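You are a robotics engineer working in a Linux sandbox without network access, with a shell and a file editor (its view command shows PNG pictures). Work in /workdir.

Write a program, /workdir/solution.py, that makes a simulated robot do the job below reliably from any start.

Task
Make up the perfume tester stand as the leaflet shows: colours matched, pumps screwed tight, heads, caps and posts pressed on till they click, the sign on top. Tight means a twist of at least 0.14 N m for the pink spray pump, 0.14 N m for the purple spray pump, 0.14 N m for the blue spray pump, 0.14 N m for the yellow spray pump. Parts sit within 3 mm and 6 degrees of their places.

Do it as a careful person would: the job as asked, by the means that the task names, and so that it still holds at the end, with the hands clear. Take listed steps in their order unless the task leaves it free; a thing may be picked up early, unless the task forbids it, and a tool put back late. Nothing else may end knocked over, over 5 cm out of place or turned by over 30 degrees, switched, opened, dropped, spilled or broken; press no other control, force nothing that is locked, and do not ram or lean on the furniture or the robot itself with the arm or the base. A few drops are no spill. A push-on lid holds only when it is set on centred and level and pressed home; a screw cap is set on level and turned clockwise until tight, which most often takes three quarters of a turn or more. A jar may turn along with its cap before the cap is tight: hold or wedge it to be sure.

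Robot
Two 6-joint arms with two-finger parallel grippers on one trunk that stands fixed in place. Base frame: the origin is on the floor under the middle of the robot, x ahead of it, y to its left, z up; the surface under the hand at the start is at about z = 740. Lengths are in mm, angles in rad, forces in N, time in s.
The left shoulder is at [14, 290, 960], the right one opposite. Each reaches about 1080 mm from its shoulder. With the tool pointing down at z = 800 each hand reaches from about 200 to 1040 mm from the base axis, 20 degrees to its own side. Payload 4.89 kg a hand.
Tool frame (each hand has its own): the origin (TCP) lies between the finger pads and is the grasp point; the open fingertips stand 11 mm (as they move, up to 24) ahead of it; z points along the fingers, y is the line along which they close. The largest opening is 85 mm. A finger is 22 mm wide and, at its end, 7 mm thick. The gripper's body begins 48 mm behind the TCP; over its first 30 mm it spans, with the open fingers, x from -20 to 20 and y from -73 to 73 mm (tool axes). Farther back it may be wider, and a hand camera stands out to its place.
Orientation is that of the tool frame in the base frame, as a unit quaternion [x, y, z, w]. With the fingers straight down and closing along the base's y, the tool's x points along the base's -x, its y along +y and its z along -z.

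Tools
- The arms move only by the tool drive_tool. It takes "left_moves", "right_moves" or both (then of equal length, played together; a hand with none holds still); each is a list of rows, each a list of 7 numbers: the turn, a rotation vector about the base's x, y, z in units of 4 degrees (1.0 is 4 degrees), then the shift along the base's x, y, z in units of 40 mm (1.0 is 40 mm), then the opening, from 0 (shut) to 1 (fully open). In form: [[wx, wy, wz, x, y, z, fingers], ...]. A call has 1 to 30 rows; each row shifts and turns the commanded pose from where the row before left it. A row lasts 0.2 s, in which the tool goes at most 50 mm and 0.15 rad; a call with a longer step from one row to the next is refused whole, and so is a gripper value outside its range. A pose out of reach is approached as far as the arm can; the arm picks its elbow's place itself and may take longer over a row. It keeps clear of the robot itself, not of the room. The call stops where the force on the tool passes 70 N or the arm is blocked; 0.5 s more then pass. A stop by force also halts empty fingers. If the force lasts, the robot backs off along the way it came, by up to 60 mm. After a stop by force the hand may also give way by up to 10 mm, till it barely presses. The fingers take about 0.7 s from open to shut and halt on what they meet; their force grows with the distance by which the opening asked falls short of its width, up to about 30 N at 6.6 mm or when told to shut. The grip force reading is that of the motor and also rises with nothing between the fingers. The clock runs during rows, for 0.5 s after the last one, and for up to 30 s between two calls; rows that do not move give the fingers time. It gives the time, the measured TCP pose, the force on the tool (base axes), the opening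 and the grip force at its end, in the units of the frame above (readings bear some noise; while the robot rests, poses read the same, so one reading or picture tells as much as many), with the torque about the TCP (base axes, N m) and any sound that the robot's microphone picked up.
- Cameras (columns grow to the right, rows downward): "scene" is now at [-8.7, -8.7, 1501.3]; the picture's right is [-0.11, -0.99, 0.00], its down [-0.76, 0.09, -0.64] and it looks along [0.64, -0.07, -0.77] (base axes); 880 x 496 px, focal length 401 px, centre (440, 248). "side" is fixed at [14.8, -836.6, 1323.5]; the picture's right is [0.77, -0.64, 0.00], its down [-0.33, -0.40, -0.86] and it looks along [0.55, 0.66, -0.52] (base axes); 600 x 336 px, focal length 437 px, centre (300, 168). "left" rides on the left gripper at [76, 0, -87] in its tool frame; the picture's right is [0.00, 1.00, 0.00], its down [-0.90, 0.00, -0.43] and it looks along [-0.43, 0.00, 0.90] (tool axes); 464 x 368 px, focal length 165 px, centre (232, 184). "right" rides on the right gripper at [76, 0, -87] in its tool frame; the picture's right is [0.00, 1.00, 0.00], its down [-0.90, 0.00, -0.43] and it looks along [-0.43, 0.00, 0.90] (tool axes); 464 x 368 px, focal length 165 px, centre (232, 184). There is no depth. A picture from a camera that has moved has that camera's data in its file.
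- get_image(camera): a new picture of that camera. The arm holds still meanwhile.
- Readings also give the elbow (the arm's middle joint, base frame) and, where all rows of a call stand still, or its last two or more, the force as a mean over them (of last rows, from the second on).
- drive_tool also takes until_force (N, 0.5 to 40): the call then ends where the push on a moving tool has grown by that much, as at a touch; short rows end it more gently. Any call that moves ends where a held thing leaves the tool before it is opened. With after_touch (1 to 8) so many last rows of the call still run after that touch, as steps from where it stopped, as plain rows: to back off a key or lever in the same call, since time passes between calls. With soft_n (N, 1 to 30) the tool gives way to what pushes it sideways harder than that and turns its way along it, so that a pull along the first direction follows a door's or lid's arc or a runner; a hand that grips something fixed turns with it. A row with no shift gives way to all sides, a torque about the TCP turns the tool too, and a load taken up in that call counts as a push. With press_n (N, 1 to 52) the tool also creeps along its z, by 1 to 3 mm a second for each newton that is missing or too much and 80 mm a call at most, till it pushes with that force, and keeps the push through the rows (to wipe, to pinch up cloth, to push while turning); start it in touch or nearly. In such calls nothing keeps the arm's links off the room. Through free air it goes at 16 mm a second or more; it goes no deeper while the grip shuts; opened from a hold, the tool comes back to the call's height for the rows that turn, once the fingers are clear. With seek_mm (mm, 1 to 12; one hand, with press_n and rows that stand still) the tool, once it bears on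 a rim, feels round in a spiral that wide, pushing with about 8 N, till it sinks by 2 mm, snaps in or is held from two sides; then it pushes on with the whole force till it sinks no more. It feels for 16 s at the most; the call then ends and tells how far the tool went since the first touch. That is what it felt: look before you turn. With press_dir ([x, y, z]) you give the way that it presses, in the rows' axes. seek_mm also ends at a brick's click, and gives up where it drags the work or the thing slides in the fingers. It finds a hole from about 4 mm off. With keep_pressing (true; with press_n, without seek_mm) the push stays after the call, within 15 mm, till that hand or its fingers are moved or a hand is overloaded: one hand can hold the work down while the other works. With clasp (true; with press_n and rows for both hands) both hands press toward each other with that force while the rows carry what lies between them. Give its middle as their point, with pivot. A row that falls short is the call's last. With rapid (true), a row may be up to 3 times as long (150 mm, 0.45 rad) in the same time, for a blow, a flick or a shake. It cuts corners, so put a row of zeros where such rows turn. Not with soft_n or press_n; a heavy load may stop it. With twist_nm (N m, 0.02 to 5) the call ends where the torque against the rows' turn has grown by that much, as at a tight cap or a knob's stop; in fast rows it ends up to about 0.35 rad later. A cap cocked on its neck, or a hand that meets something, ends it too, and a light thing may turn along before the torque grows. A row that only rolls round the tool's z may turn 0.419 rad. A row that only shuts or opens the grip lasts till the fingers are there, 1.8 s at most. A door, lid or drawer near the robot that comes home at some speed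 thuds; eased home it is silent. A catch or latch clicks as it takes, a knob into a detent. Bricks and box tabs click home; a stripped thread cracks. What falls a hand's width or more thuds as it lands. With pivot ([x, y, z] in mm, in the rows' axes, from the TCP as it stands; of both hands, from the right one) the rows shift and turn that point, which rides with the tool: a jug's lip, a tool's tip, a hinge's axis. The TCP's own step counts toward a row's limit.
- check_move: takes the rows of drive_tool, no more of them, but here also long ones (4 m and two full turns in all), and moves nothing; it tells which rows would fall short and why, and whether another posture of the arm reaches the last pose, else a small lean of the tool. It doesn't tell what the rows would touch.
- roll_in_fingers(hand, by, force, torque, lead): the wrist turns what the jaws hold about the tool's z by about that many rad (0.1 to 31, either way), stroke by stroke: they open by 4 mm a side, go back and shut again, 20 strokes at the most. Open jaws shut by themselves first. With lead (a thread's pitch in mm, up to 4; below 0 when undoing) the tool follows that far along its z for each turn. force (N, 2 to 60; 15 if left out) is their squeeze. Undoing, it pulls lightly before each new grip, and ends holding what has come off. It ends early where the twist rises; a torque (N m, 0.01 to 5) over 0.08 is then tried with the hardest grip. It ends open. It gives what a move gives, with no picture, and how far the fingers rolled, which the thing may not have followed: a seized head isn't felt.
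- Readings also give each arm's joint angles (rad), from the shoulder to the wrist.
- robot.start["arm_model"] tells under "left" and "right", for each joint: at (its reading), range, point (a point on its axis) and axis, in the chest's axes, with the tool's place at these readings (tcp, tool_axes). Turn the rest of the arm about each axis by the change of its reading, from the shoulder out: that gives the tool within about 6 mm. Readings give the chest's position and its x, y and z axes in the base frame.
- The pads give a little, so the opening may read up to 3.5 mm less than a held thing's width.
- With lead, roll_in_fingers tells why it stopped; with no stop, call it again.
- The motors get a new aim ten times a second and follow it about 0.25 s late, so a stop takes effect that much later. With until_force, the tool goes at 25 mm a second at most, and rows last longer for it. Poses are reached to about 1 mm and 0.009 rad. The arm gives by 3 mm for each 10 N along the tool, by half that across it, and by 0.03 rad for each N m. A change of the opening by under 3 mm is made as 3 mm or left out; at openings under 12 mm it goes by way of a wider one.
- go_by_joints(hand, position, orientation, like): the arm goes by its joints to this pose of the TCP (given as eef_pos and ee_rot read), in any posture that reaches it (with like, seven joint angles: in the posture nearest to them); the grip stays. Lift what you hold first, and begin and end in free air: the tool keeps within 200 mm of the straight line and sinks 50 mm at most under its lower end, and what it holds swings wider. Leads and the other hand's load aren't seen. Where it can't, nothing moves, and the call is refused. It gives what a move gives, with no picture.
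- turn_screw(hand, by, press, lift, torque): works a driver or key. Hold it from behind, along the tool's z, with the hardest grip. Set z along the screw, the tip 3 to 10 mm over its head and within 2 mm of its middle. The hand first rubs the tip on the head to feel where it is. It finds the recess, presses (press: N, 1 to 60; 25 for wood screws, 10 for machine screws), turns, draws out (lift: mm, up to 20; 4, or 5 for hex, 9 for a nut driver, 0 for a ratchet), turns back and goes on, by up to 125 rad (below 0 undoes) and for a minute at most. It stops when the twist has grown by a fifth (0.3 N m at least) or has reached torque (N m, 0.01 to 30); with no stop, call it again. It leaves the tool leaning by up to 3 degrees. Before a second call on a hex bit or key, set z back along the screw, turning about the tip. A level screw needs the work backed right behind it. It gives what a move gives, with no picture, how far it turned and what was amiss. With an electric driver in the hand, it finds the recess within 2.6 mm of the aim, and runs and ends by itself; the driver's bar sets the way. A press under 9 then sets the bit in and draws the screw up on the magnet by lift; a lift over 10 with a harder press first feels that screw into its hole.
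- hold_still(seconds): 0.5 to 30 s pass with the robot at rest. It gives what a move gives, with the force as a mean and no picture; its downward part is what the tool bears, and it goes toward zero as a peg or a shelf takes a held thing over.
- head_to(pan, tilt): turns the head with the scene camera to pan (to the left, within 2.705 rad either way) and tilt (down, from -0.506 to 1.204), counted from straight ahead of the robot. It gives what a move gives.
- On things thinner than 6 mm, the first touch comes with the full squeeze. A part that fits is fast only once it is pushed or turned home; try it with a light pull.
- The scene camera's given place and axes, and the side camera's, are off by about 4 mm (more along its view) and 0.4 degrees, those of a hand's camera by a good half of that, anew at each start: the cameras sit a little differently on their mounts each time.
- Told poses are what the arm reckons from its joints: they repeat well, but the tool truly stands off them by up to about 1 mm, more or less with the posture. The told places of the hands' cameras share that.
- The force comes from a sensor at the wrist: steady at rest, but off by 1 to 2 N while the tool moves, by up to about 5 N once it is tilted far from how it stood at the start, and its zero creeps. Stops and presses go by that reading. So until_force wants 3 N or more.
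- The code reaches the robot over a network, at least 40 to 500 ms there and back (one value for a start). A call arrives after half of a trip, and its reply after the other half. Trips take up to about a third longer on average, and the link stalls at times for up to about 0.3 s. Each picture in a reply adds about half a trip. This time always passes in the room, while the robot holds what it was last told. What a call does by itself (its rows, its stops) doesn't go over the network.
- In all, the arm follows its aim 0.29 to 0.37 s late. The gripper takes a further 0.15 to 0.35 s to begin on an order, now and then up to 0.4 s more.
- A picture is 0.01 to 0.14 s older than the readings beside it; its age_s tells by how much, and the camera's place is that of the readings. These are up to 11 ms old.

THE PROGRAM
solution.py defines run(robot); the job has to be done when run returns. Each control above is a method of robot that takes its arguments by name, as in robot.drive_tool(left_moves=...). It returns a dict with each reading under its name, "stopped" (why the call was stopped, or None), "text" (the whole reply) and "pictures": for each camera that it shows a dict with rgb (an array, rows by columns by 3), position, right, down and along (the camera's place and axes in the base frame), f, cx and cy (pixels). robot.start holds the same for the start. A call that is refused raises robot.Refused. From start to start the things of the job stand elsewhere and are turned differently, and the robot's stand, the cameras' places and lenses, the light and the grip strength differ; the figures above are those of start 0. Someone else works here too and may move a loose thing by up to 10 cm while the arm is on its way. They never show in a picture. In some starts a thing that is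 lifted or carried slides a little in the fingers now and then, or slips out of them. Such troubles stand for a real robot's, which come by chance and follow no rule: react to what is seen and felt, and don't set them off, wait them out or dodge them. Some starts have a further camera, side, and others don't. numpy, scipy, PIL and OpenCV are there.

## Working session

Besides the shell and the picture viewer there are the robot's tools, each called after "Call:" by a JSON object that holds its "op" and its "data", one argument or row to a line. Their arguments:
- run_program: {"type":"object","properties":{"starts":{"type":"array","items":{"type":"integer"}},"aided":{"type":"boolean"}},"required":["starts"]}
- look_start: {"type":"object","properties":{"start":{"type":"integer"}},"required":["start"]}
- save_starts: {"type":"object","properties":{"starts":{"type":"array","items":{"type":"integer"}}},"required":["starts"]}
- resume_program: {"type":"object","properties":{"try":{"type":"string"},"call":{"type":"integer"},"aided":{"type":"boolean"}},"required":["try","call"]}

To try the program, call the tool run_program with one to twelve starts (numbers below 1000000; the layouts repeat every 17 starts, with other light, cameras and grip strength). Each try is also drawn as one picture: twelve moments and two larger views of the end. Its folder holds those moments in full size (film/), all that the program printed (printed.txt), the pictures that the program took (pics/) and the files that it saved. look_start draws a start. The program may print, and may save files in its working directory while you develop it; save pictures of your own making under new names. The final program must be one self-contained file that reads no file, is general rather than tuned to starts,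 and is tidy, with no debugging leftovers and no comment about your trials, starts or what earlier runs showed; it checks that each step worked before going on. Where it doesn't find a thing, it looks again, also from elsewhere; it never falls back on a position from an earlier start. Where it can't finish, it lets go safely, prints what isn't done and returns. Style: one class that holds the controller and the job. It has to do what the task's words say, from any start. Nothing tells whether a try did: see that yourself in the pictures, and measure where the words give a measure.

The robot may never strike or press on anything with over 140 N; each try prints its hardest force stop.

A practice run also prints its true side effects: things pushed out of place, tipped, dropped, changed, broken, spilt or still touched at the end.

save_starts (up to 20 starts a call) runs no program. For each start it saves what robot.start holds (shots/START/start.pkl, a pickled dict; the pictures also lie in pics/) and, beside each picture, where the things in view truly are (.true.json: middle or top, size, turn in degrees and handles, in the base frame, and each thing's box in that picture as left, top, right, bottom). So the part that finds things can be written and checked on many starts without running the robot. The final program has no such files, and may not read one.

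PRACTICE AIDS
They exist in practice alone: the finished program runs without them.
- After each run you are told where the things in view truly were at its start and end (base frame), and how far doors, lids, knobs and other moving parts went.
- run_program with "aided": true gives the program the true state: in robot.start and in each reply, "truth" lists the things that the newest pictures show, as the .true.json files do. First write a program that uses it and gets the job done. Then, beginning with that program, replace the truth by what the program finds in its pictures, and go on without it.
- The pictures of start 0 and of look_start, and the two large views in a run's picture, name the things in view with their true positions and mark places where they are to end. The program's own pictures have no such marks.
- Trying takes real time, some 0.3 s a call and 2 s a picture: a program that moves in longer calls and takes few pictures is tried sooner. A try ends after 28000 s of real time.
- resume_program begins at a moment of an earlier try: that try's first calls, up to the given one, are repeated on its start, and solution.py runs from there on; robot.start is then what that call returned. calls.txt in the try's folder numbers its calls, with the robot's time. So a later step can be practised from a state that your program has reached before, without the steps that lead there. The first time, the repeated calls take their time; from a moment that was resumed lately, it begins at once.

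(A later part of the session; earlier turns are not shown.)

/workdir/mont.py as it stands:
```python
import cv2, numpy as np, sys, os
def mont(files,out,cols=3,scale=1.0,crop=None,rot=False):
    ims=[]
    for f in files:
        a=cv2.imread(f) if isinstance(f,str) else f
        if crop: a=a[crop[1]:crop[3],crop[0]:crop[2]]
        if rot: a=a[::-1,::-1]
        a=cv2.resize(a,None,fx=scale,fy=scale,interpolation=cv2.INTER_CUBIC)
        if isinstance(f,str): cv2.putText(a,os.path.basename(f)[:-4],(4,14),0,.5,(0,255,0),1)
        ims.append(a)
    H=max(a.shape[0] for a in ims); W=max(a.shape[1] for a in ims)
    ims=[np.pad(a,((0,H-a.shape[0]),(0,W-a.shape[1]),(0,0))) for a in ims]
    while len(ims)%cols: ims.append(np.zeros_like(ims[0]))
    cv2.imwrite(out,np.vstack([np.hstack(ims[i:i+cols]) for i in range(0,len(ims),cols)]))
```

```bash
cd /workdir; grep -v '^$' runs/005_start0/printed.txt | grep -v '^go  .* None ' | cut -c1-330
```

```text
fit stand [ 539.56 -129.48  739.05] [ 0.06  0.52 -0.95  0.   -0.   -0.36] 0.15 0.6
fit bottle [542.55 329.36 740.  ] [-0.45  0.36  0.    0.   -0.   -0.38] 0.23 0.36
go grip left [542.6 329.4 811.6] 1 err [-0.6  0.  -0.4] [ 0.18 -0.19 -0.06] F [0.2, -0.5, 0.9] w 34.7 29.8 None 3.17 15.3
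go  left [554.2 -89.6 810.6] 10 err [ 0.5 -0.3  8.3] [0.11 0.01 0.07] F [0.7, -0.2, 1.6] w 34.7 30.1 stopped in row 10 (left hand): the force on the tool changed by as much as was asked; the commanded pose now lies on the row's line, as far along as the tool got 4.58 25.3
   TEXT ["stopped in row 10 (left hand): the force on the tool changed by as much as was asked; the commanded pose now lies on the row's line, as far along as the tool got"]
go grip left [554.7 -89.9 818.9] 1 err [-0.1  0.   0. ] [0. 0. 0.] F [0.6, 0.1, 1.1] w 48.1 0.0 None 2.15 26.8
  truth {'name': 'blue perfume bottle', 'centre': [555.0, -90.0, 790.0], 'size': [36.0, 36.0, 85.0], 'yaw': -165.0, 'tilt': 0, 'foot_top_z': [748.0, 833.0]}
fit bottle [554.36 -89.83 748.87] [ 0.19 -0.19  1.83 -0.   -0.    0.23] 0.19 0.32
fit pump [828.43 -78.13 755.7 ] [-1.32  0.42  1.    0.    0.    0.99] 0.19 0.35
go grip right [822.4 -59.1 767.2] 1 err [0.1 0.  0.1] [0. 0. 0.] F [-0.9, -0.6, 0.7] w 28.8 29.8 None 2.09 53.9
fit pump [827.8  -77.88 848.35] [-0.97  0.08 -0.44 -0.57 -0.13 -0.56] 0.2 0.36
in hand [ 6.   0.9 21.6] [-0.712 -0.007 -0.702]
fit bottle [553.26 -89.95 748.87] [-1.11 -0.12 -0.    0.   -0.   -0.12] 0.19 0.41
go  right [542.6 -93.4 839.3] 10 err [0.5 0.4 9.5] [0. 0. 0.] F [-1.0, 0.2, 0.6] w 28.8 30.3 stopped in row 10 (right hand): the force on the tool changed by as much as was asked; the commanded pose now lies on the row's line, as far along as the tool got 4.78 68.7
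   TEXT ["stopped in row 10 (right hand): the force on the tool changed by as much as was asked; the commanded pose now lies on the row's line, as far along as the tool got"]
collar bottom over neck top [ 0.4  0.3 -4.6]
go grip right [543.1 -93.  848.8] 1 err [0. 0. 0.] [0. 0. 0.] F [-0.7, 0.2, 0.3] w 41.9 0.0 None 1.94 70.7
  truth {'name': 'blue spray pump', 'centre': [555.0, -90.0, 818.0], 'size': [29.0, 29.0, 90.0], 'yaw': -166.0, 'tilt': 0, 'foot_top_z': [773.0, 863.0]}
fit pump [556.59 -89.23 828.89] [ 2.9   0.37 -0.43  3.9  -3.29 -0.  ] 0.23 0.19
fit pump [556.33 -90.39 824.25] [-0.26 -1.16 -4.63  0.   -0.   -0.  ] 0.26 0.16
roll_in_fingers {'hand': 'right', 'by': 8, 'force': 30, 'torque': 0.2, 'lead': 3} [554.5, -89.5, 847.3] F [0.2, -0.1, 0.3] T [0.01, 0.04, 0.0] w 43.9 None 110.5
   TEXT ['fingers rolled: 7.994', 'strokes: 4']
  truth {'name': 'tester stand', 'centre': [540.0, -130.0, 755.0], 'size': [290.0, 132.0, 30.0], 'yaw': 104.0, 'tilt': 0, 'foot_top_z': [740.0, 770.0]}
  truth {'name': 'blue spray pump', 'centre': [554.0, -90.0, 814.0], 'size': [29.0, 29.0, 90.0], 'yaw': 96.0, 'tilt': 0, 'foot_top_z': [769.0, 859.0]}
roll_in_fingers {'hand': 'right', 'by': 8, 'force': 30, 'torque': 0.2, 'lead': 3} [554.6, -89.4, 843.6] F [-0.2, 0.0, 0.5] T [0.01, -0.03, 0.0] w 43.9 the twist at the wrist rose to the torque asked for 159.5
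   TEXT ['fingers rolled: 7.505', 'strokes: 5', 'stopped: the twist at the wrist rose to the torque asked for']
  truth {'name': 'tester stand', 'centre': [540.0, -130.0, 755.0], 'size': [290.0, 132.0, 30.0], 'yaw': 104.0, 'tilt': 0, 'foot_top_z': [740.0, 770.0]}
  truth {'name': 'blue spray pump', 'centre': [554.0, -90.0, 810.0], 'size': [29.0, 29.0, 90.0], 'yaw': -16.0, 'tilt': 0, 'foot_top_z': [765.0, 855.0]}
roll_in_fingers {'hand': 'right', 'by': 8, 'force': 30, 'torque': 0.2, 'lead': 3} [554.6, -89.5, 843.7] F [0.0, 0.3, 0.3] T [-0.04, 0.01, -0.01] w 43.9 the twist at the wrist rose to the torque asked for 174.1
   TEXT ['fingers rolled: 0.349', 'strokes: 2', 'stopped: the twist at the wrist rose to the torque asked for']
  truth {'name': 'tester stand', 'centre': [540.0, -129.0, 755.0], 'size': [290.0, 132.0, 30.0], 'yaw': 104.0, 'tilt': 0, 'foot_top_z': [740.0, 770.0]}
  truth {'name': 'blue spray pump', 'centre': [555.0, -89.0, 810.0], 'size': [29.0, 29.0, 90.0], 'yaw': -38.0, 'tilt': 0, 'foot_top_z': [765.0, 855.0]}
fit pump [555.19 -90.78 816.78] [-1.14 -0.39 -4.48 -0.   -0.   -0.  ] 0.28 0.17
fit head [ 537.9  -322.94  740.  ] [-1.1   0.06 -0.   -0.   -0.   -0.  ] 0.21 0.36
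go grip right [ 537.9 -322.9  768. ] 1 err [-0.1 -0.3 -0.3] [-0.11  0.11  0.23] F [-0.1, -0.1, 1.0] w 15.7 29.8 None 1.67 185.2
fit pump [555.74 -89.34 816.78] [ 0.55  1.44 -0.    0.   -0.   -0.  ] 0.27 0.19
go  right [555.7 -89.3 864.8] 10 err [-0.1 -0.6 17.6] [ 0.11  0.01 -0.04] F [0.2, 0.4, 1.1] w 15.7 30.2 stopped in row 3 (right hand): the force on the tool changed by as much as was asked; the commanded pose now lies on the row's line, as far along as the tool got 2.08 193.0
   TEXT ["stopped in row 3 (right hand): the force on the tool changed by as much as was asked; the commanded pose now lies on the row's line, as far along as the tool got"]
head bottom over collar bottom [-0.13634666 -0.55811797 37.62384072]
drive_tool {'press_n': 10} [555.5, -89.3, 877.9] F [0.4, -0.1, 0.6] T [0.02, 0.08, -0.01] w 15.7 None 195.0
head bottom over collar bottom [-0.23634666  0.04188203 33.12384072]
drive_tool {'press_n': 20} [556.3, -89.2, 876.5] F [-3.6, -2.0, 19.2] T [-0.04, 0.14, 0.0] w 15.7 None 196.9
head bottom over collar bottom [ 0.56365334  0.14188203 31.72384072]
drive_tool {'press_n': 30} [556.5, -89.0, 873.2] F [-3.1, -2.8, 28.0] T [-0.04, 0.1, 0.0] w 15.1 None 198.9
head bottom over collar bottom [ 0.76365334  0.34188203 28.42384072]
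drive_tool {'press_n': 40} [556.4, -89.0, 872.2] F [-6.0, -2.1, 39.0] T [-0.03, 0.11, 0.02] w 15.1 None 200.8
head bottom over collar bottom [ 0.66365334  0.34188203 27.42384072]
go grip right [556.4 -89.  872.2] 1 err [0.6 0.  0.2] [0. 0. 0.] F [-0.2, 0.1, 0.3] w 30.4 0.0 None 4.88 203.3
  truth {'name': 'purple spray head', 'centre': [555.0, -89.0, 857.0], 'size': [16.0, 16.0, 16.0], 'yaw': -177.0, 'tilt': 0, 'foot_top_z': [849.0, 865.0]}
  truth {'name': 'blue spray pump', 'centre': [555.0, -89.0, 810.0], 'size': [29.0, 29.0, 90.0], 'yaw': -44.0, 'tilt': 0, 'foot_top_z': [765.0, 855.0]}
fit cap [ 610.77 -341.65  740.  ] [-0.23 -0.65 -0.   -0.   -0.   -0.  ] 0.2 0.32
go grip right [ 610.8 -341.6  774. ] 1 err [ -0.1  -0.7 -10.1] [ 0.    0.23 -0.23] F [-0.1, -0.5, 2.9] w 26.8 30.2 stopped in row 1 (right hand): the held thing left the tool; the commanded pose is now the measured one 2.58 215.4
   TEXT ['stopped in row 1 (right hand): the held thing left the tool; the commanded pose is now the measured one']
go  right [555.7 -89.3 862.8] 10 err [-0.1 -0.2  6.1] [ 0.21  0.14 -0.04] F [0.1, -0.1, 0.4] w 26.8 30.1 stopped in row 10 (right hand): the force on the tool changed by as much as was asked; the commanded pose now lies on the row's line, as far along as the tool got 5.28 224.8
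   TEXT ["stopped in row 10 (right hand): the force on the tool changed by as much as was asked; the commanded pose now lies on the row's line, as far along as the tool got"]
cap bottom over collar bottom [-0.13634666 -0.15811797 18.12384072]
drive_tool {'press_n': 10} [555.0, -89.6, 863.9] F [-2.4, -1.1, 10.0] T [-0.1, 0.16, -0.01] w 26.8 None 226.8
cap bottom over collar bottom [-0.73634666 -0.25811797 13.12384072]
drive_tool {'press_n': 20} [555.3, -89.5, 863.9] F [-6.2, -1.9, 19.7] T [-0.11, 0.29, 0.02] w 26.8 None 228.7
cap bottom over collar bottom [-0.43634666 -0.15811797 13.12384072]
drive_tool {'press_n': 30} [555.2, -89.5, 863.9] F [-8.6, -3.1, 28.8] T [-0.14, 0.34, 0.0] w 26.8 None 230.7
cap bottom over collar bottom [-0.53634666 -0.15811797 13.12384072]
drive_tool {'press_n': 40} [555.2, -89.4, 863.7] F [-9.4, -4.7, 39.8] T [-0.15, 0.31, 0.01] w 26.8 None 232.6
cap bottom over collar bottom [-0.53634666 -0.05811797 12.92384072]
go grip right [555.2 -89.4 863.7] 1 err [0.8 0.2 0.5] [0.1  0.13 0.  ] F [-0.1, 0.0, 0.3] w 41.9 0.0 None 4.78 235.1
  truth {'name': 'purple dust cap', 'centre': [555.0, -90.0, 856.0], 'size': [28.0, 28.0, 32.0], 'yaw': 138.0, 'tilt': 0, 'foot_top_z': [840.0, 872.0]}
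  truth {'name': 'blue spray pump', 'centre': [555.0, -90.0, 810.0], 'size': [29.0, 29.0, 90.0], 'yaw': -44.0, 'tilt': 0, 'foot_top_z': [765.0, 855.0]}
fit post [708.95 260.2  740.  ] [-1.05  0.2   0.    0.22 -0.26 -0.  ] 0.24 0.17
go grip left [708.6 259.9 864. ] 1 err [-0.9  0.9  0.9] [-0.11  0.    0.34] F [0.2, 0.7, 2.5] w 14.0 29.8 None 2.87 250.6
go  left [ 522.7 -257.6  861. ] 12 err [-0.7  0.   9.2] [-0.44 -0.17  0.18] F [0.7, -0.9, 1.0] w 14.0 29.5 stopped in row 12 (left hand): the force on the tool changed by as much as was asked; the commanded pose now lies on the row's line, as far along as the tool got 4.41 264.7
   TEXT ["stopped in row 12 (left hand): the force on the tool changed by as much as was asked; the commanded pose now lies on the row's line, as far along as the tool got"]
post z0 over stand top [-6.67005237e-01  1.76612734e-02 -2.28453626e+01]
drive_tool {'press_n': 10} [522.1, -257.9, 870.1] F [-0.4, 0.1, 8.6] T [0.25, 0.14, -0.01] w 14.0 None 266.6
post z0 over stand top [ -0.56700524  -0.28233873 -22.94536261]
drive_tool {'press_n': 20} [522.3, -258.4, 869.9] F [-1.7, 1.0, 19.1] T [0.33, 0.22, -0.02] w 14.0 None 268.6
post z0 over stand top [ -0.36700524  -0.78233873 -23.14536261]
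drive_tool {'press_n': 30} [522.0, -258.3, 864.5] F [-2.4, 0.2, 24.2] T [0.41, 0.2, -0.01] w 14.0 None 270.5
   TEXT ['heard: snap']
post z0 over stand top [ -0.66700524  -0.68233873 -28.54536261]
drive_tool {'press_n': 40} [522.2, -257.9, 860.3] F [-3.3, 2.7, 38.9] T [0.58, 0.24, -0.02] w 14.0 None 272.4
post z0 over stand top [ -0.46700524  -0.28233873 -32.74536261]
go grip left [ 522.2 -257.9  860.3] 1 err [0.1 0.  0.3] [0.11 0.01 0.  ] F [0.1, -1.2, 0.8] w 29.5 0.0 None 4.7 275.0
fit post [ 521.34 -258.07  745.1 ] [-1.33 -0.45 -1.2  -0.   -0.   -0.  ] 0.24 0.19
fit post [708.58 200.14 740.  ] [-1.42  0.14  0.    0.16 -0.13  0.  ] 0.24 0.21
go grip left [708.4 199.9 864. ] 1 err [ 1.1 -0.4 -8. ] [ 0.11 -0.57  0.11] F [0.4, -1.2, 28.2] w 14.0 29.4 None 2.0 287.3
go  left [463.4 -25.  861. ] 12 err [-0.8  0.  18.9] [-0.06  0.45  0.07] F [1.0, -0.3, 0.9] w 14.0 29.8 stopped in row 5 (left hand): the force on the tool changed by as much as was asked; the commanded pose now lies on the row's line, as far along as the tool got 2.97 298.9
   TEXT ["stopped in row 5 (left hand): the force on the tool changed by as much as was asked; the commanded pose now lies on the row's line, as far along as the tool got"]
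post z0 over stand top [ -0.81620313   0.0465056  -13.14536035]
drive_tool {'press_n': 10} [462.8, -25.1, 879.9] F [0.3, 0.5, 10.1] T [0.16, 0.3, -0.02] w 14.0 None 300.9
post z0 over stand top [ -0.61620313  -0.0534944  -13.14536035]
drive_tool {'press_n': 20} [463.4, -25.5, 880.2] F [-0.8, 1.8, 19.3] T [0.22, 0.46, -0.03] w 14.0 None 302.8
post z0 over stand top [ -0.01620313  -0.4534944  -12.84536035]
drive_tool {'press_n': 30} [463.4, -25.2, 880.2] F [-2.0, 1.4, 29.9] T [0.29, 0.46, -0.04] w 14.0 None 304.7
post z0 over stand top [ -0.01620313  -0.1534944  -12.84536035]
drive_tool {'press_n': 40} [463.7, -25.4, 880.2] F [-2.6, 2.9, 41.1] T [0.37, 0.69, -0.06] w 14.0 None 306.7
post z0 over stand top [  0.28379687  -0.3534944  -12.84536035]
go grip left [463.7 -25.4 880.2] 1 err [ 0.8  0.1 -0.6] [ 0.01 -0.11 -0.  ] F [-0.1, -0.4, 0.3] w 29.5 0.1 None 3.46 308.8
fit post [463.89 -25.59 767.71] [ 0.48 -0.55  1.51  0.    0.   -0.  ] 0.27 0.1
fit sign [687.76 144.69 740.  ] [ 0.26 -0.31 -0.    0.   -0.   -0.13] 0.16 0.82
go grip left [662.8 144.1 792. ] 1 err [ -1.3   0.9 -17.7] [-0.11 -0.46  0.18] F [0.5, -0.6, 0.4] w 18.0 30.0 None 1.44 320.5
sign bottom over post z0 [ -0.54318027   0.40562009 111.69318503]
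drive_tool {'press_n': 10} [486.2, -117.6, 919.9] F [0.4, 0.1, 9.6] T [0.39, 0.25, -0.06] w 18.0 None 334.7
sign bottom over post z0 [-2.43180273e-01  5.62009165e-03  1.11493185e+02]
go grip left [ 486.2 -117.6  919.9] 1 err [-0.1  0.   0. ] [ 0.   -0.   -0.16] F [0.5, -0.7, -0.1] w 40.3 0.1 None 3.11 336.6
  truth {'name': 'tester stand', 'centre': [540.0, -130.0, 755.0], 'size': [290.0, 132.0, 30.0], 'yaw': 105.0, 'tilt': 0, 'foot_top_z': [740.0, 770.0]}
  truth {'name': 'scent sign', 'centre': [493.0, -143.0, 911.0], 'size': [270.0, 18.0, 50.0], 'yaw': 105.0, 'tilt': 0, 'foot_top_z': [885.0, 936.0]}
```

```bash
cd /workdir; grep -v '^$' runs/005_start0/printed.txt | grep -E '^go|^drive' | sed -n '40,110p' | cut -c1-125; python3 -c "
from mont import *
import pickle
P=pickle.load(open('runs/005_start0/pics.pkl','rb'))
print([(i,p['tag']) for i,p in enumerate(P)])
"
```

```text
go  right [555.7 -89.3 864.8] 10 err [-0.1 -0.6 17.6] [ 0.11  0.01 -0.04] F [0.2, 0.4, 1.1] w 15.7 30.2 stopped in row 3 (rig
drive_tool {'press_n': 10} [555.5, -89.3, 877.9] F [0.4, -0.1, 0.6] T [0.02, 0.08, -0.01] w 15.7 None 195.0
drive_tool {'press_n': 20} [556.3, -89.2, 876.5] F [-3.6, -2.0, 19.2] T [-0.04, 0.14, 0.0] w 15.7 None 196.9
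drive_tool {'press_n': 30} [556.5, -89.0, 873.2] F [-3.1, -2.8, 28.0] T [-0.04, 0.1, 0.0] w 15.1 None 198.9
drive_tool {'press_n': 40} [556.4, -89.0, 872.2] F [-6.0, -2.1, 39.0] T [-0.03, 0.11, 0.02] w 15.1 None 200.8
go grip right [556.4 -89.  872.2] 1 err [0.6 0.  0.2] [0. 0. 0.] F [-0.2, 0.1, 0.3] w 30.4 0.0 None 4.88 203.3
go  right [556.4 -89.  900. ] 1 err [ -0.4  -0.7 -17.2] [-0.41  0.53 -0.  ] F [0.0, -0.1, -0.5] w 30.4 0.0 None 1.06 204.5
go  right [556.4 -89.  950. ] 2 err [ -0.9  -0.9 -17. ] [-0.41  0.53 -0.  ] F [0.3, 0.1, -0.3] w 30.4 0.1 None 1.27 206.2
go  right [ 611. -341.  900.] 7 err [ -0.9  -0.9 -16.5] [ 0.    0.46 -0.23] F [0.3, 0.4, 0.3] w 30.4 0.1 None 2.13 208.6
go  right [ 611. -341.  815.] 3 err [ -0.5  -0.6 -16.1] [-0.11  0.46 -0.11] F [0.3, -0.1, 1.1] w 30.4 0.2 None 1.43 210.4
go  right [ 610.8 -341.6  774. ] 2 err [ -0.5  -0.1 -11.3] [ 0.    0.11 -0.11] F [-3.2, 1.8, 14.4] w 38.3 3.8 None 1.87 212.9
go grip right [ 610.8 -341.6  774. ] 1 err [ -0.1  -0.7 -10.1] [ 0.    0.23 -0.23] F [-0.1, -0.5, 2.9] w 26.8 30.2 stopped in
go  right [ 610.7 -342.3  950. ] 5 err [-0.4  0.1 -0.4] [0.   0.11 0.11] F [0.6, -0.1, -0.6] w 26.8 30.2 None 3.17 217.3
go  right [555.7 -89.3 920.8] 7 err [-0.6  0.3 -0.6] [ 0.23  0.03 -0.04] F [0.3, -0.7, 0.4] w 26.8 29.8 None 4.56 220.3
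go  right [555.7 -89.3 899.8] 1 err [-0.5 -0.2 -0.7] [ 0.23  0.03 -0.16] F [0.1, -0.3, 0.6] w 26.8 30.2 None 2.12 222.0
go  right [555.7 -89.3 862.8] 10 err [-0.1 -0.2  6.1] [ 0.21  0.14 -0.04] F [0.1, -0.1, 0.4] w 26.8 30.1 stopped in row 10 (r
drive_tool {'press_n': 10} [555.0, -89.6, 863.9] F [-2.4, -1.1, 10.0] T [-0.1, 0.16, -0.01] w 26.8 None 226.8
drive_tool {'press_n': 20} [555.3, -89.5, 863.9] F [-6.2, -1.9, 19.7] T [-0.11, 0.29, 0.02] w 26.8 None 228.7
drive_tool {'press_n': 30} [555.2, -89.5, 863.9] F [-8.6, -3.1, 28.8] T [-0.14, 0.34, 0.0] w 26.8 None 230.7
drive_tool {'press_n': 40} [555.2, -89.4, 863.7] F [-9.4, -4.7, 39.8] T [-0.15, 0.31, 0.01] w 26.8 None 232.6
go grip right [555.2 -89.4 863.7] 1 err [0.8 0.2 0.5] [0.1  0.13 0.  ] F [-0.1, 0.0, 0.3] w 41.9 0.0 None 4.78 235.1
go  right [555.2 -89.4 930. ] 2 err [  0.5   0.  -16.9] [0.11 0.01 0.  ] F [0.1, -0.1, 0.0] w 41.9 0.1 None 1.21 236.4
go  right [ 400. -540. 1050.] 13 err [  0.3  -0.4 -17.3] [ 0.11 -0.23  0.  ] F [0.4, 0.4, 0.0] w 41.9 0.1 None 2.89 240.4
go  left [ 710.  260. 1020.] 11 err [-0.4  1.4  0.6] [-0.46  0.    0.34] F [0.5, -1.2, 0.2] w 41.9 0.0 None 3.05 244.4
go  left [710. 260. 950.] 2 err [-0.5  1.5  1.1] [-0.46  0.    0.23] F [0.5, -0.8, 0.3] w 41.9 0.0 None 1.39 246.0
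go  left [708.6 259.9 864. ] 3 err [-1.   1.8  0.8] [-0.46  0.    0.23] F [0.4, -0.9, 0.1] w 30.1 0.0 None 1.39 248.0
go grip left [708.6 259.9 864. ] 1 err [-0.9  0.9  0.9] [-0.11  0.    0.34] F [0.2, 0.7, 2.5] w 14.0 29.8 None 2.87 250.6
go  left [708.6 259.9 909. ] 5 err [-0.8  0.7  0.3] [-0.46  0.    0.23] F [0.2, -0.5, -1.2] w 14.0 30.0 None 2.9 253.0
go  left [ 708.6  259.9 1060. ] 4 err [-0.7  0.9  0.6] [-0.46  0.11  0.23] F [1.0, -0.7, -1.0] w 14.0 30.2 None 2.53 255.2
go  left [ 522.7 -257.6 1060. ] 14 err [-0.8  0.3  0. ] [-0.44 -0.17  0.18] F [-0.2, -1.0, -0.9] w 14.0 30.0 None 5.02 259.0
go  left [ 522.7 -257.6  913. ] 4 err [-0.5 -0.1  1.2] [-0.44 -0.17  0.18] F [0.6, -0.6, 0.0] w 14.0 29.7 None 2.52 260.9
go  left [ 522.7 -257.6  861. ] 12 err [-0.7  0.   9.2] [-0.44 -0.17  0.18] F [0.7, -0.9, 1.0] w 14.0 29.5 stopped in row 12 
drive_tool {'press_n': 10} [522.1, -257.9, 870.1] F [-0.4, 0.1, 8.6] T [0.25, 0.14, -0.01] w 14.0 None 266.6
drive_tool {'press_n': 20} [522.3, -258.4, 869.9] F [-1.7, 1.0, 19.1] T [0.33, 0.22, -0.02] w 14.0 None 268.6
drive_tool {'press_n': 30} [522.0, -258.3, 864.5] F [-2.4, 0.2, 24.2] T [0.41, 0.2, -0.01] w 14.0 None 270.5
drive_tool {'press_n': 40} [522.2, -257.9, 860.3] F [-3.3, 2.7, 38.9] T [0.58, 0.24, -0.02] w 14.0 None 272.4
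go grip left [ 522.2 -257.9  860.3] 1 err [0.1 0.  0.3] [0.11 0.01 0.  ] F [0.1, -1.2, 0.8] w 29.5 0.0 None 4.7 275.0
go  left [ 522.2 -257.9  970. ] 3 err [ -0.5   0.6 -21.6] [ 0.17  0.48 -0.  ] F [0.6, -0.6, -0.5] w 29.5 0.0 None 2.07 276.5
go  left [ 522.2 -257.9 1060. ] 3 err [ -0.4   0.1 -20.7] [ 0.17  0.48 -0.  ] F [0.7, -0.6, -0.5] w 29.5 0.0 None 1.39 278.5
go  left [ 710.  200. 1020.] 13 err [ -1.3   0.5 -21.5] [0.34 0.46 0.11] F [0.9, -0.8, -0.2] w 42.8 0.1 None 2.9 282.1
go  left [710. 200. 950.] 2 err [ -0.9   0.2 -21.3] [0.23 0.46 0.11] F [0.6, -0.7, 0.5] w 42.8 0.1 None 1.23 283.6
go  left [708.4 199.9 864. ] 3 err [ 1.6 -0.2 -8.1] [ 0.11 -0.23  0.11] F [0.0, -0.7, 27.6] w 29.5 0.0 None 1.53 285.6
go grip left [708.4 199.9 864. ] 1 err [ 1.1 -0.4 -8. ] [ 0.11 -0.57  0.11] F [0.4, -1.2, 28.2] w 14.0 29.4 None 2.0 287.3
go  left [708.4 199.9 909. ] 5 err [ -0.8   0.1 -21.4] [0.23 0.23 0.11] F [0.6, -0.8, -1.4] w 14.0 29.6 None 3.02 289.7
go  left [ 708.4  199.9 1060. ] 4 err [ -0.5   0.1 -21. ] [0.23 0.23 0.11] F [0.9, -0.7, -0.9] w 14.0 30.0 None 2.53 291.9
go  left [ 463.4  -25.  1060. ] 9 err [ -1.1   0.  -21.2] [-0.06  0.45  0.07] F [0.7, 0.1, -0.6] w 14.0 30.1 None 3.53 294.6
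go  left [463.4 -25.  913. ] 4 err [ -1.1  -0.1 -20.4] [-0.06  0.45 -0.04] F [0.7, -0.9, -0.4] w 14.0 29.9 None 2.58 296.6
go  left [463.4 -25.  861. ] 12 err [-0.8  0.  18.9] [-0.06  0.45  0.07] F [1.0, -0.3, 0.9] w 14.0 29.8 stopped in row 5 (lef
drive_tool {'press_n': 10} [462.8, -25.1, 879.9] F [0.3, 0.5, 10.1] T [0.16, 0.3, -0.02] w 14.0 None 300.9
drive_tool {'press_n': 20} [463.4, -25.5, 880.2] F [-0.8, 1.8, 19.3] T [0.22, 0.46, -0.03] w 14.0 None 302.8
drive_tool {'press_n': 30} [463.4, -25.2, 880.2] F [-2.0, 1.4, 29.9] T [0.29, 0.46, -0.04] w 14.0 None 304.7
drive_tool {'press_n': 40} [463.7, -25.4, 880.2] F [-2.6, 2.9, 41.1] T [0.37, 0.69, -0.06] w 14.0 None 306.7
go grip left [463.7 -25.4 880.2] 1 err [ 0.8  0.1 -0.6] [ 0.01 -0.11 -0.  ] F [-0.1, -0.4, 0.3] w 29.5 0.1 None 3.46 308.8
go  left [463.7 -25.4 970. ] 3 err [ -1.    1.3 -17.5] [-0.1  -0.13  0.  ] F [0.9, -1.2, -0.5] w 29.5 0.0 None 1.7 310.4
go  left [ 463.7  -25.4 1060. ] 3 err [ -1.2   0.8 -17.7] [-0.1  -0.13  0.  ] F [0.6, -1.5, -0.8] w 29.5 0.0 None 1.2 312.4
go  left [660. 145. 900.] 8 err [ -1.    0.7 -17.7] [-0.11 -0.34  0.23] F [0.9, -1.2, -0.3] w 42.8 0.1 None 1.74 315.0
go  left [660. 145. 850.] 2 err [ -1.5   0.2 -17.5] [-0.11 -0.23  0.34] F [0.4, -0.9, -0.2] w 42.8 0.1 None 1.02 316.5
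go  left [662.8 144.1 792. ] 2 err [ -1.2   0.9 -17.7] [-0.11 -0.35  0.18] F [0.9, -0.9, -0.1] w 33.7 0.0 None 1.51 319.0
go grip left [662.8 144.1 792. ] 1 err [ -1.3   0.9 -17.7] [-0.11 -0.46  0.18] F [0.5, -0.6, 0.4] w 18.0 30.0 None 1.44 320.5
go  left [662.8 144.1 822. ] 1 err [ -1.5   0.8 -17.6] [-0.11 -0.35  0.18] F [0.6, -0.7, -2.5] w 18.0 29.6 None 1.79 322.1
go  left [ 662.8  144.1 1020. ] 5 err [ -1.7   0.6 -17.5] [-0.11 -0.35  0.18] F [0.4, -0.6, -1.7] w 18.0 29.9 None 2.33 324.5
go  left [ 486.4 -117.6 1020. ] 11 err [ -1.4   0.2 -17.5] [-0.5   0.1   0.25] F [0.6, -0.2, -1.7] w 18.0 29.8 None 3.79 327.
go  left [ 486.4 -117.6  983.4] 1 err [ -0.7   0.3 -18.1] [-0.41  0.03  0.25] F [0.8, -0.5, -0.2] w 18.0 29.8 None 1.61 328.9
go  left [ 486.4 -117.6  938.4] 12 err [ -0.5   0.4 -18.3] [-0.25  0.05  0.25] F [1.2, -1.1, -0.2] w 18.0 29.8 None 5.23 332.
drive_tool {'press_n': 10} [486.2, -117.6, 919.9] F [0.4, 0.1, 9.6] T [0.39, 0.25, -0.06] w 18.0 None 334.7
go grip left [ 486.2 -117.6  919.9] 1 err [-0.1  0.   0. ] [ 0.   -0.   -0.16] F [0.5, -0.7, -0.1] w 40.3 0.1 None 3.11 336.6
go  left [ 486.2 -117.6 1020. ] 3 err [-1.1  0.  -4.2] [ 0.37  0.29 -0.  ] F [-0.4, -1.4, -0.7] w 40.3 0.0 None 1.16 338.2
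go  left [ 400.  540. 1050.] 17 err [-1.8  0.2 -3.5] [-0.23  0.23  0.  ] F [0.3, -0.9, 0.4] w 40.3 0.1 None 3.41 343.0
[(0, ''), (1, ''), (2, 'held'), (3, 'held'), (4, 'truth'), (5, ''), (6, ''), (7, ''), (8, 'pre'), (9, 'held'), (10, 'held'), (11, 'held'), (12, 'held'), (13, 'truth'), (14, ''), (15, ''), (16, 'truth'), (17, 'truth'), (18, 'truth'), (19, ''), (20, ''), (21, 'held'), (22, 'held'), (23, 'truth'), (24, ''), (25, 'held'), (26, 'held'), (27, 'truth'), (28, ''), (29, 'held'), (30, 'held'), (31, 'post'), (32, ''), (33, 'held'), (34, 'held'), (35, 'post'), (36, ''), (37, 'held'), (38, 'held'), (39, 'truth'), (40, ''), (41, '')]
```

```bash
cd /workdir; ls; ls dev runs; cat dev/vis.py
```

```text
dev
mont.py
pics
runs
shots
solution.py
start0
view
dev:
__pycache__
basic.py
exp.py
t1.py
t2.py
t3.py
t4.py
vis.py

runs:
002_start0
003_start0
004_start0
004_start3
005_start0
import numpy as np, cv2
from types import SimpleNamespace as NS
from scipy.spatial.transform import Rotation
TABLE=740.0
def rot(v): return Rotation.from_rotvec(v).as_matrix()
def rotvec(R): return Rotation.from_matrix(R).as_rotvec()
def yawed(a): return rot([0,0,a])
def unit(v): return v/np.maximum(np.linalg.norm(v,axis=-1,keepdims=True),1e-9)
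def circle(n=40):
    a=np.arange(n)*2*np.pi/n
    return np.c_[np.cos(a),np.sin(a)]
def rectangle(hx,hy,round_=0):
    if not round_: return np.array([[hx,hy],[-hx,hy],[-hx,-hy],[hx,-hy]],float)
    a=np.linspace(0,np.pi/2,5)
    return np.vstack([s*(np.array([hx,hy])-round_)+round_*np.c_[np.cos(a+k*np.pi/2),np.sin(a+k*np.pi/2)] for k,s in enumerate(rectangle(1,1))])
def sample_edges(a,b,n1,n2,sharp,step):
    length=np.linalg.norm(b-a,axis=1); count=np.ceil(length/step+0.137).astype(int)
    i=np.repeat(np.arange(len(a)),count)
    t=(np.arange(len(i))-np.repeat(np.cumsum(count)-count,count)+0.5)/count[i]
    return np.c_[a[i]+t[:,None]*(b-a)[i],((b-a)/count[:,None])[i],n1[i],n2[i],sharp[i]]
def solid(outline,levels,stuff,at=(0,0),step=2.0):
    rings=np.array([np.c_[outline*s+at,np.full(len(outline),z)] for z,s in levels])
    nxt=np.roll(rings,-1,1)
    sides=unit(np.cross(nxt[:-1]-rings[:-1],rings[1:]-rings[:-1]))
    up=np.broadcast_to([0,0,1.],(1,len(outline),3))
    faces=np.vstack([-up,sides,up])
    flat=lambda *parts: np.vstack([p.reshape(-1,3) for p in parts])
    n1,n2=flat(faces[:-1],np.roll(sides,1,1)),flat(faces[1:],sides)
    edges=sample_edges(flat(rings,rings[:-1]),flat(nxt,rings[1:]),n1,n2,(n1*n2).sum(1)<0.5,step)
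    normals=flat(sides,up[:,0],-up[:,0])
    return NS(points=flat(rings),edges=edges,stuff=stuff,normals=normals,offsets=(normals*flat(rings[:-1],rings[-1,0],rings[0,0])).sum(1))
def mark(points,stuff,step=2.0):
    n=unit(np.cross(points[1]-points[0],points[2]-points[1])); N=np.tile(n,(len(points),1))
    return NS(points=points,edges=sample_edges(points,np.roll(points,-1,0),N,N,np.ones(len(N)),step),stuff=stuff,normals=None,normal=n)
def flat_mark(outline,at,z,stuff): return mark(np.c_[outline+at,np.full(len(outline),z)],stuff)
def cylinder(r,z0,z1,stuff,at=(0,0)): return solid(circle(),[(z0,r),(z1,r)],stuff,at)
def box(hx,hy,z0,z1,stuff,at=(0,0)): return solid(rectangle(hx,hy),[(z0,1),(z1,1)],stuff,at,3.0)
def model(*pieces):
    return NS(pieces=pieces,solids=[p for p in pieces if p.normals is not None],edges=np.vstack([p.edges for p in pieces]),owner=np.concatenate([np.full(len(p.edges),i) for i,p in enumerate(pieces)]))
def make_view(p):
    R=np.array([p['right'],p['down'],p['along']]).T; u,_,vt=np.linalg.svd(R)
    rgb=p['rgb'].astype(np.float32)
    r,g,b=rgb[...,0],rgb[...,1],rgb[...,2]
    img=np.dstack([(r+g+b)/3,(r-g)*0.8,((r+g)/2-b)*0.8])
    return NS(rgb=p['rgb'],img=img,told_p=np.array(p['position'],float),told_R=u@vt,p=np.array(p['position'],float),R=u@vt,f=p['f'],c=np.array([p['cx'],p['cy']])-0.5,valid=np.ones(r.shape,bool),k=0.0)
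def project(v,P):
    q=(P-v.p)@v.R; x=q[...,:2]/np.maximum(q[...,2:],1.0)
    if v.k: x=x*(1+v.k*(x*x).sum(-1,keepdims=True))
    return x*v.f+v.c
def rays(v,uv):
    x=(np.asarray(uv,float)-v.c)/v.f
    return np.concatenate([x,np.ones_like(x[...,:1])],-1)@v.R.T
def on_level(v,uv,z):
    d=rays(v,uv); return v.p+d*((z-v.p[2])/d[...,2:])
def hidden(eye,P,shape,grow=-0.15):
    out=np.zeros(len(P),bool)
    for s in shape.solids:
        den=(P-eye)@s.normals.T; t=(s.offsets+grow-s.normals@eye)/np.where(abs(den)<1e-9,1e-9,den)
        enter=np.where(den<0,t,0).max(1); leave=np.where(den>=0,t,np.inf).min(1)
        out|=(enter<leave)&(enter<1)
    return out
def visible_edges(v,shape,p,R):
    eye=(v.p-p)@R; e=shape.edges
    d=unit(eye-e[:,:3]); f1=(d*e[:,6:9]).sum(1); f2=(d*e[:,9:12]).sum(1)
    i=np.flatnonzero((f1*f2<0)|((e[:,12]>0)&(np.minimum(f1,f2)>0.15)))
    i=i[~hidden(eye,e[i,:3],shape)]
    P=e[i,:3]@R.T+p; uv=project(v,P); t=project(v,P+e[i,3:6]@R.T)-uv
    h,w=v.valid.shape; x,y=np.round(uv).astype(int).T
    ok=((P-v.p)@v.R[:,2]>20)&(x>2)&(x<w-3)&(y>2)&(y<h-3)
    ok[ok]=v.valid[y[ok],x[ok]]
    return i[ok],uv[ok],t[ok]
def find_edges(v,uv,t,reach):
    t=unit(t); n=np.c_[t[:,1],-t[:,0]]
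    s=np.arange(-reach-1.5,reach+1.51,0.5)
    g=(uv[:,None,None]+s[None,:,None,None]*n[:,None,None]+np.array([-1,0,1.])[None,None,:,None]*t[:,None,None]).astype(np.float32).reshape(len(uv),-1,2)
    prof=cv2.remap(v.img,g[...,0],g[...,1],cv2.INTER_CUBIC,borderMode=cv2.BORDER_REPLICATE).reshape(len(uv),len(s),3,3).mean(2)
    m=np.linalg.norm(prof[:,4:]-prof[:,:-4],axis=2); s=s[2:-2]
    peak=(m[:,1:-1]>=m[:,:-2])&(m[:,1:-1]>m[:,2:])
    score=np.sqrt(m[:,1:-1])*peak*np.exp(-0.5*(s[1:-1]/reach)**2)
    k=score.argmax(1)+1; j=np.arange(len(uv))
    a,b,c=m[j,k-1],m[j,k],m[j,k+1]
    off=s[k]+0.25*(a-c)/np.minimum(a-2*b+c,-1e-6)*(score.max(1)>0)
    return n,off,np.clip((b-5)/15,0,1)*(score.max(1)>0)
def adjust(x,state,reaches=(4,3,2,1.5,1.5),prior=None,steps=None):
    """state(x) -> list of (view, shape, p, R)"""
    x=np.array(x,float); x0=x.copy(); prior=np.full(len(x),1e3) if prior is None else np.array(prior,float)
    for reach in reaches:
        obs=[]
        for v,sh,p,R in state(x):
            i,uv,t=visible_edges(v,sh,p,R)
            if not len(i): obs.append(None); continue
            n,off,w=find_edges(v,uv,t,reach)
            obs.append((i,uv+n*off[:,None],n,w*np.minimum(np.linalg.norm(t,axis=1),3)/3))
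        def res(x): return np.concatenate([((project(v,sh.edges[o[0],:3]@R.T+p)-o[1])*o[2]).sum(1) for (v,sh,p,R),o in zip(state(x),obs) if o])
        w0=np.concatenate([o[3] for o in obs if o]); r0=res(x)
        J=np.array([(res(x+d)-r0)/1e-4 for d in np.eye(len(x))*1e-4]).T
        dx=np.zeros(len(x))
        for _ in range(5):
            r=r0+J@dx; w=w0/(1+(r/(0.25*reach))**2)**1.5
            H=(J.T*w)@J/0.5**2+np.diag(prior**-2.)
            dx=-np.linalg.solve(H,(J.T*w)@r0/0.5**2+(x-x0)/prior**2)
        x=x+dx
    return x,NS(rms=np.sqrt((w*r*r).sum()/w.sum()),support=(w0*(abs(r)<0.8)).sum()/len(r),sd=np.sqrt(np.diag(np.linalg.inv(H))),r=r,w=w,obs=obs)
def overlay(v,items,scale=3,crop=None):
    a=cv2.resize(v.rgb[...,::-1].copy(),None,fx=scale,fy=scale,interpolation=cv2.INTER_CUBIC); U=[]
    for sh,p,R in items:
        i,uv,t=visible_edges(v,sh,p,R); U.append(uv)
        for q in (uv+.5)*scale-.5: cv2.circle(a,tuple(np.round(q).astype(int)),0 if scale<5 else 1,(0,255,0),-1)
    if crop:
        U=np.vstack(U); c=(U.min(0)+U.max(0))/2*scale if len(U) else np.array([0,0])
        a=cv2.getRectSubPix(a,(crop,crop),(round(c[0])+.5*(1-crop%2),round(c[1])+.5*(1-crop%2)))
    return a
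def with_mount(v,m):
    w=NS(**vars(v)); w.p=v.told_p+v.told_R@m[:3]; w.R=v.told_R@rot(np.array(m[3:6])/100); return w
```

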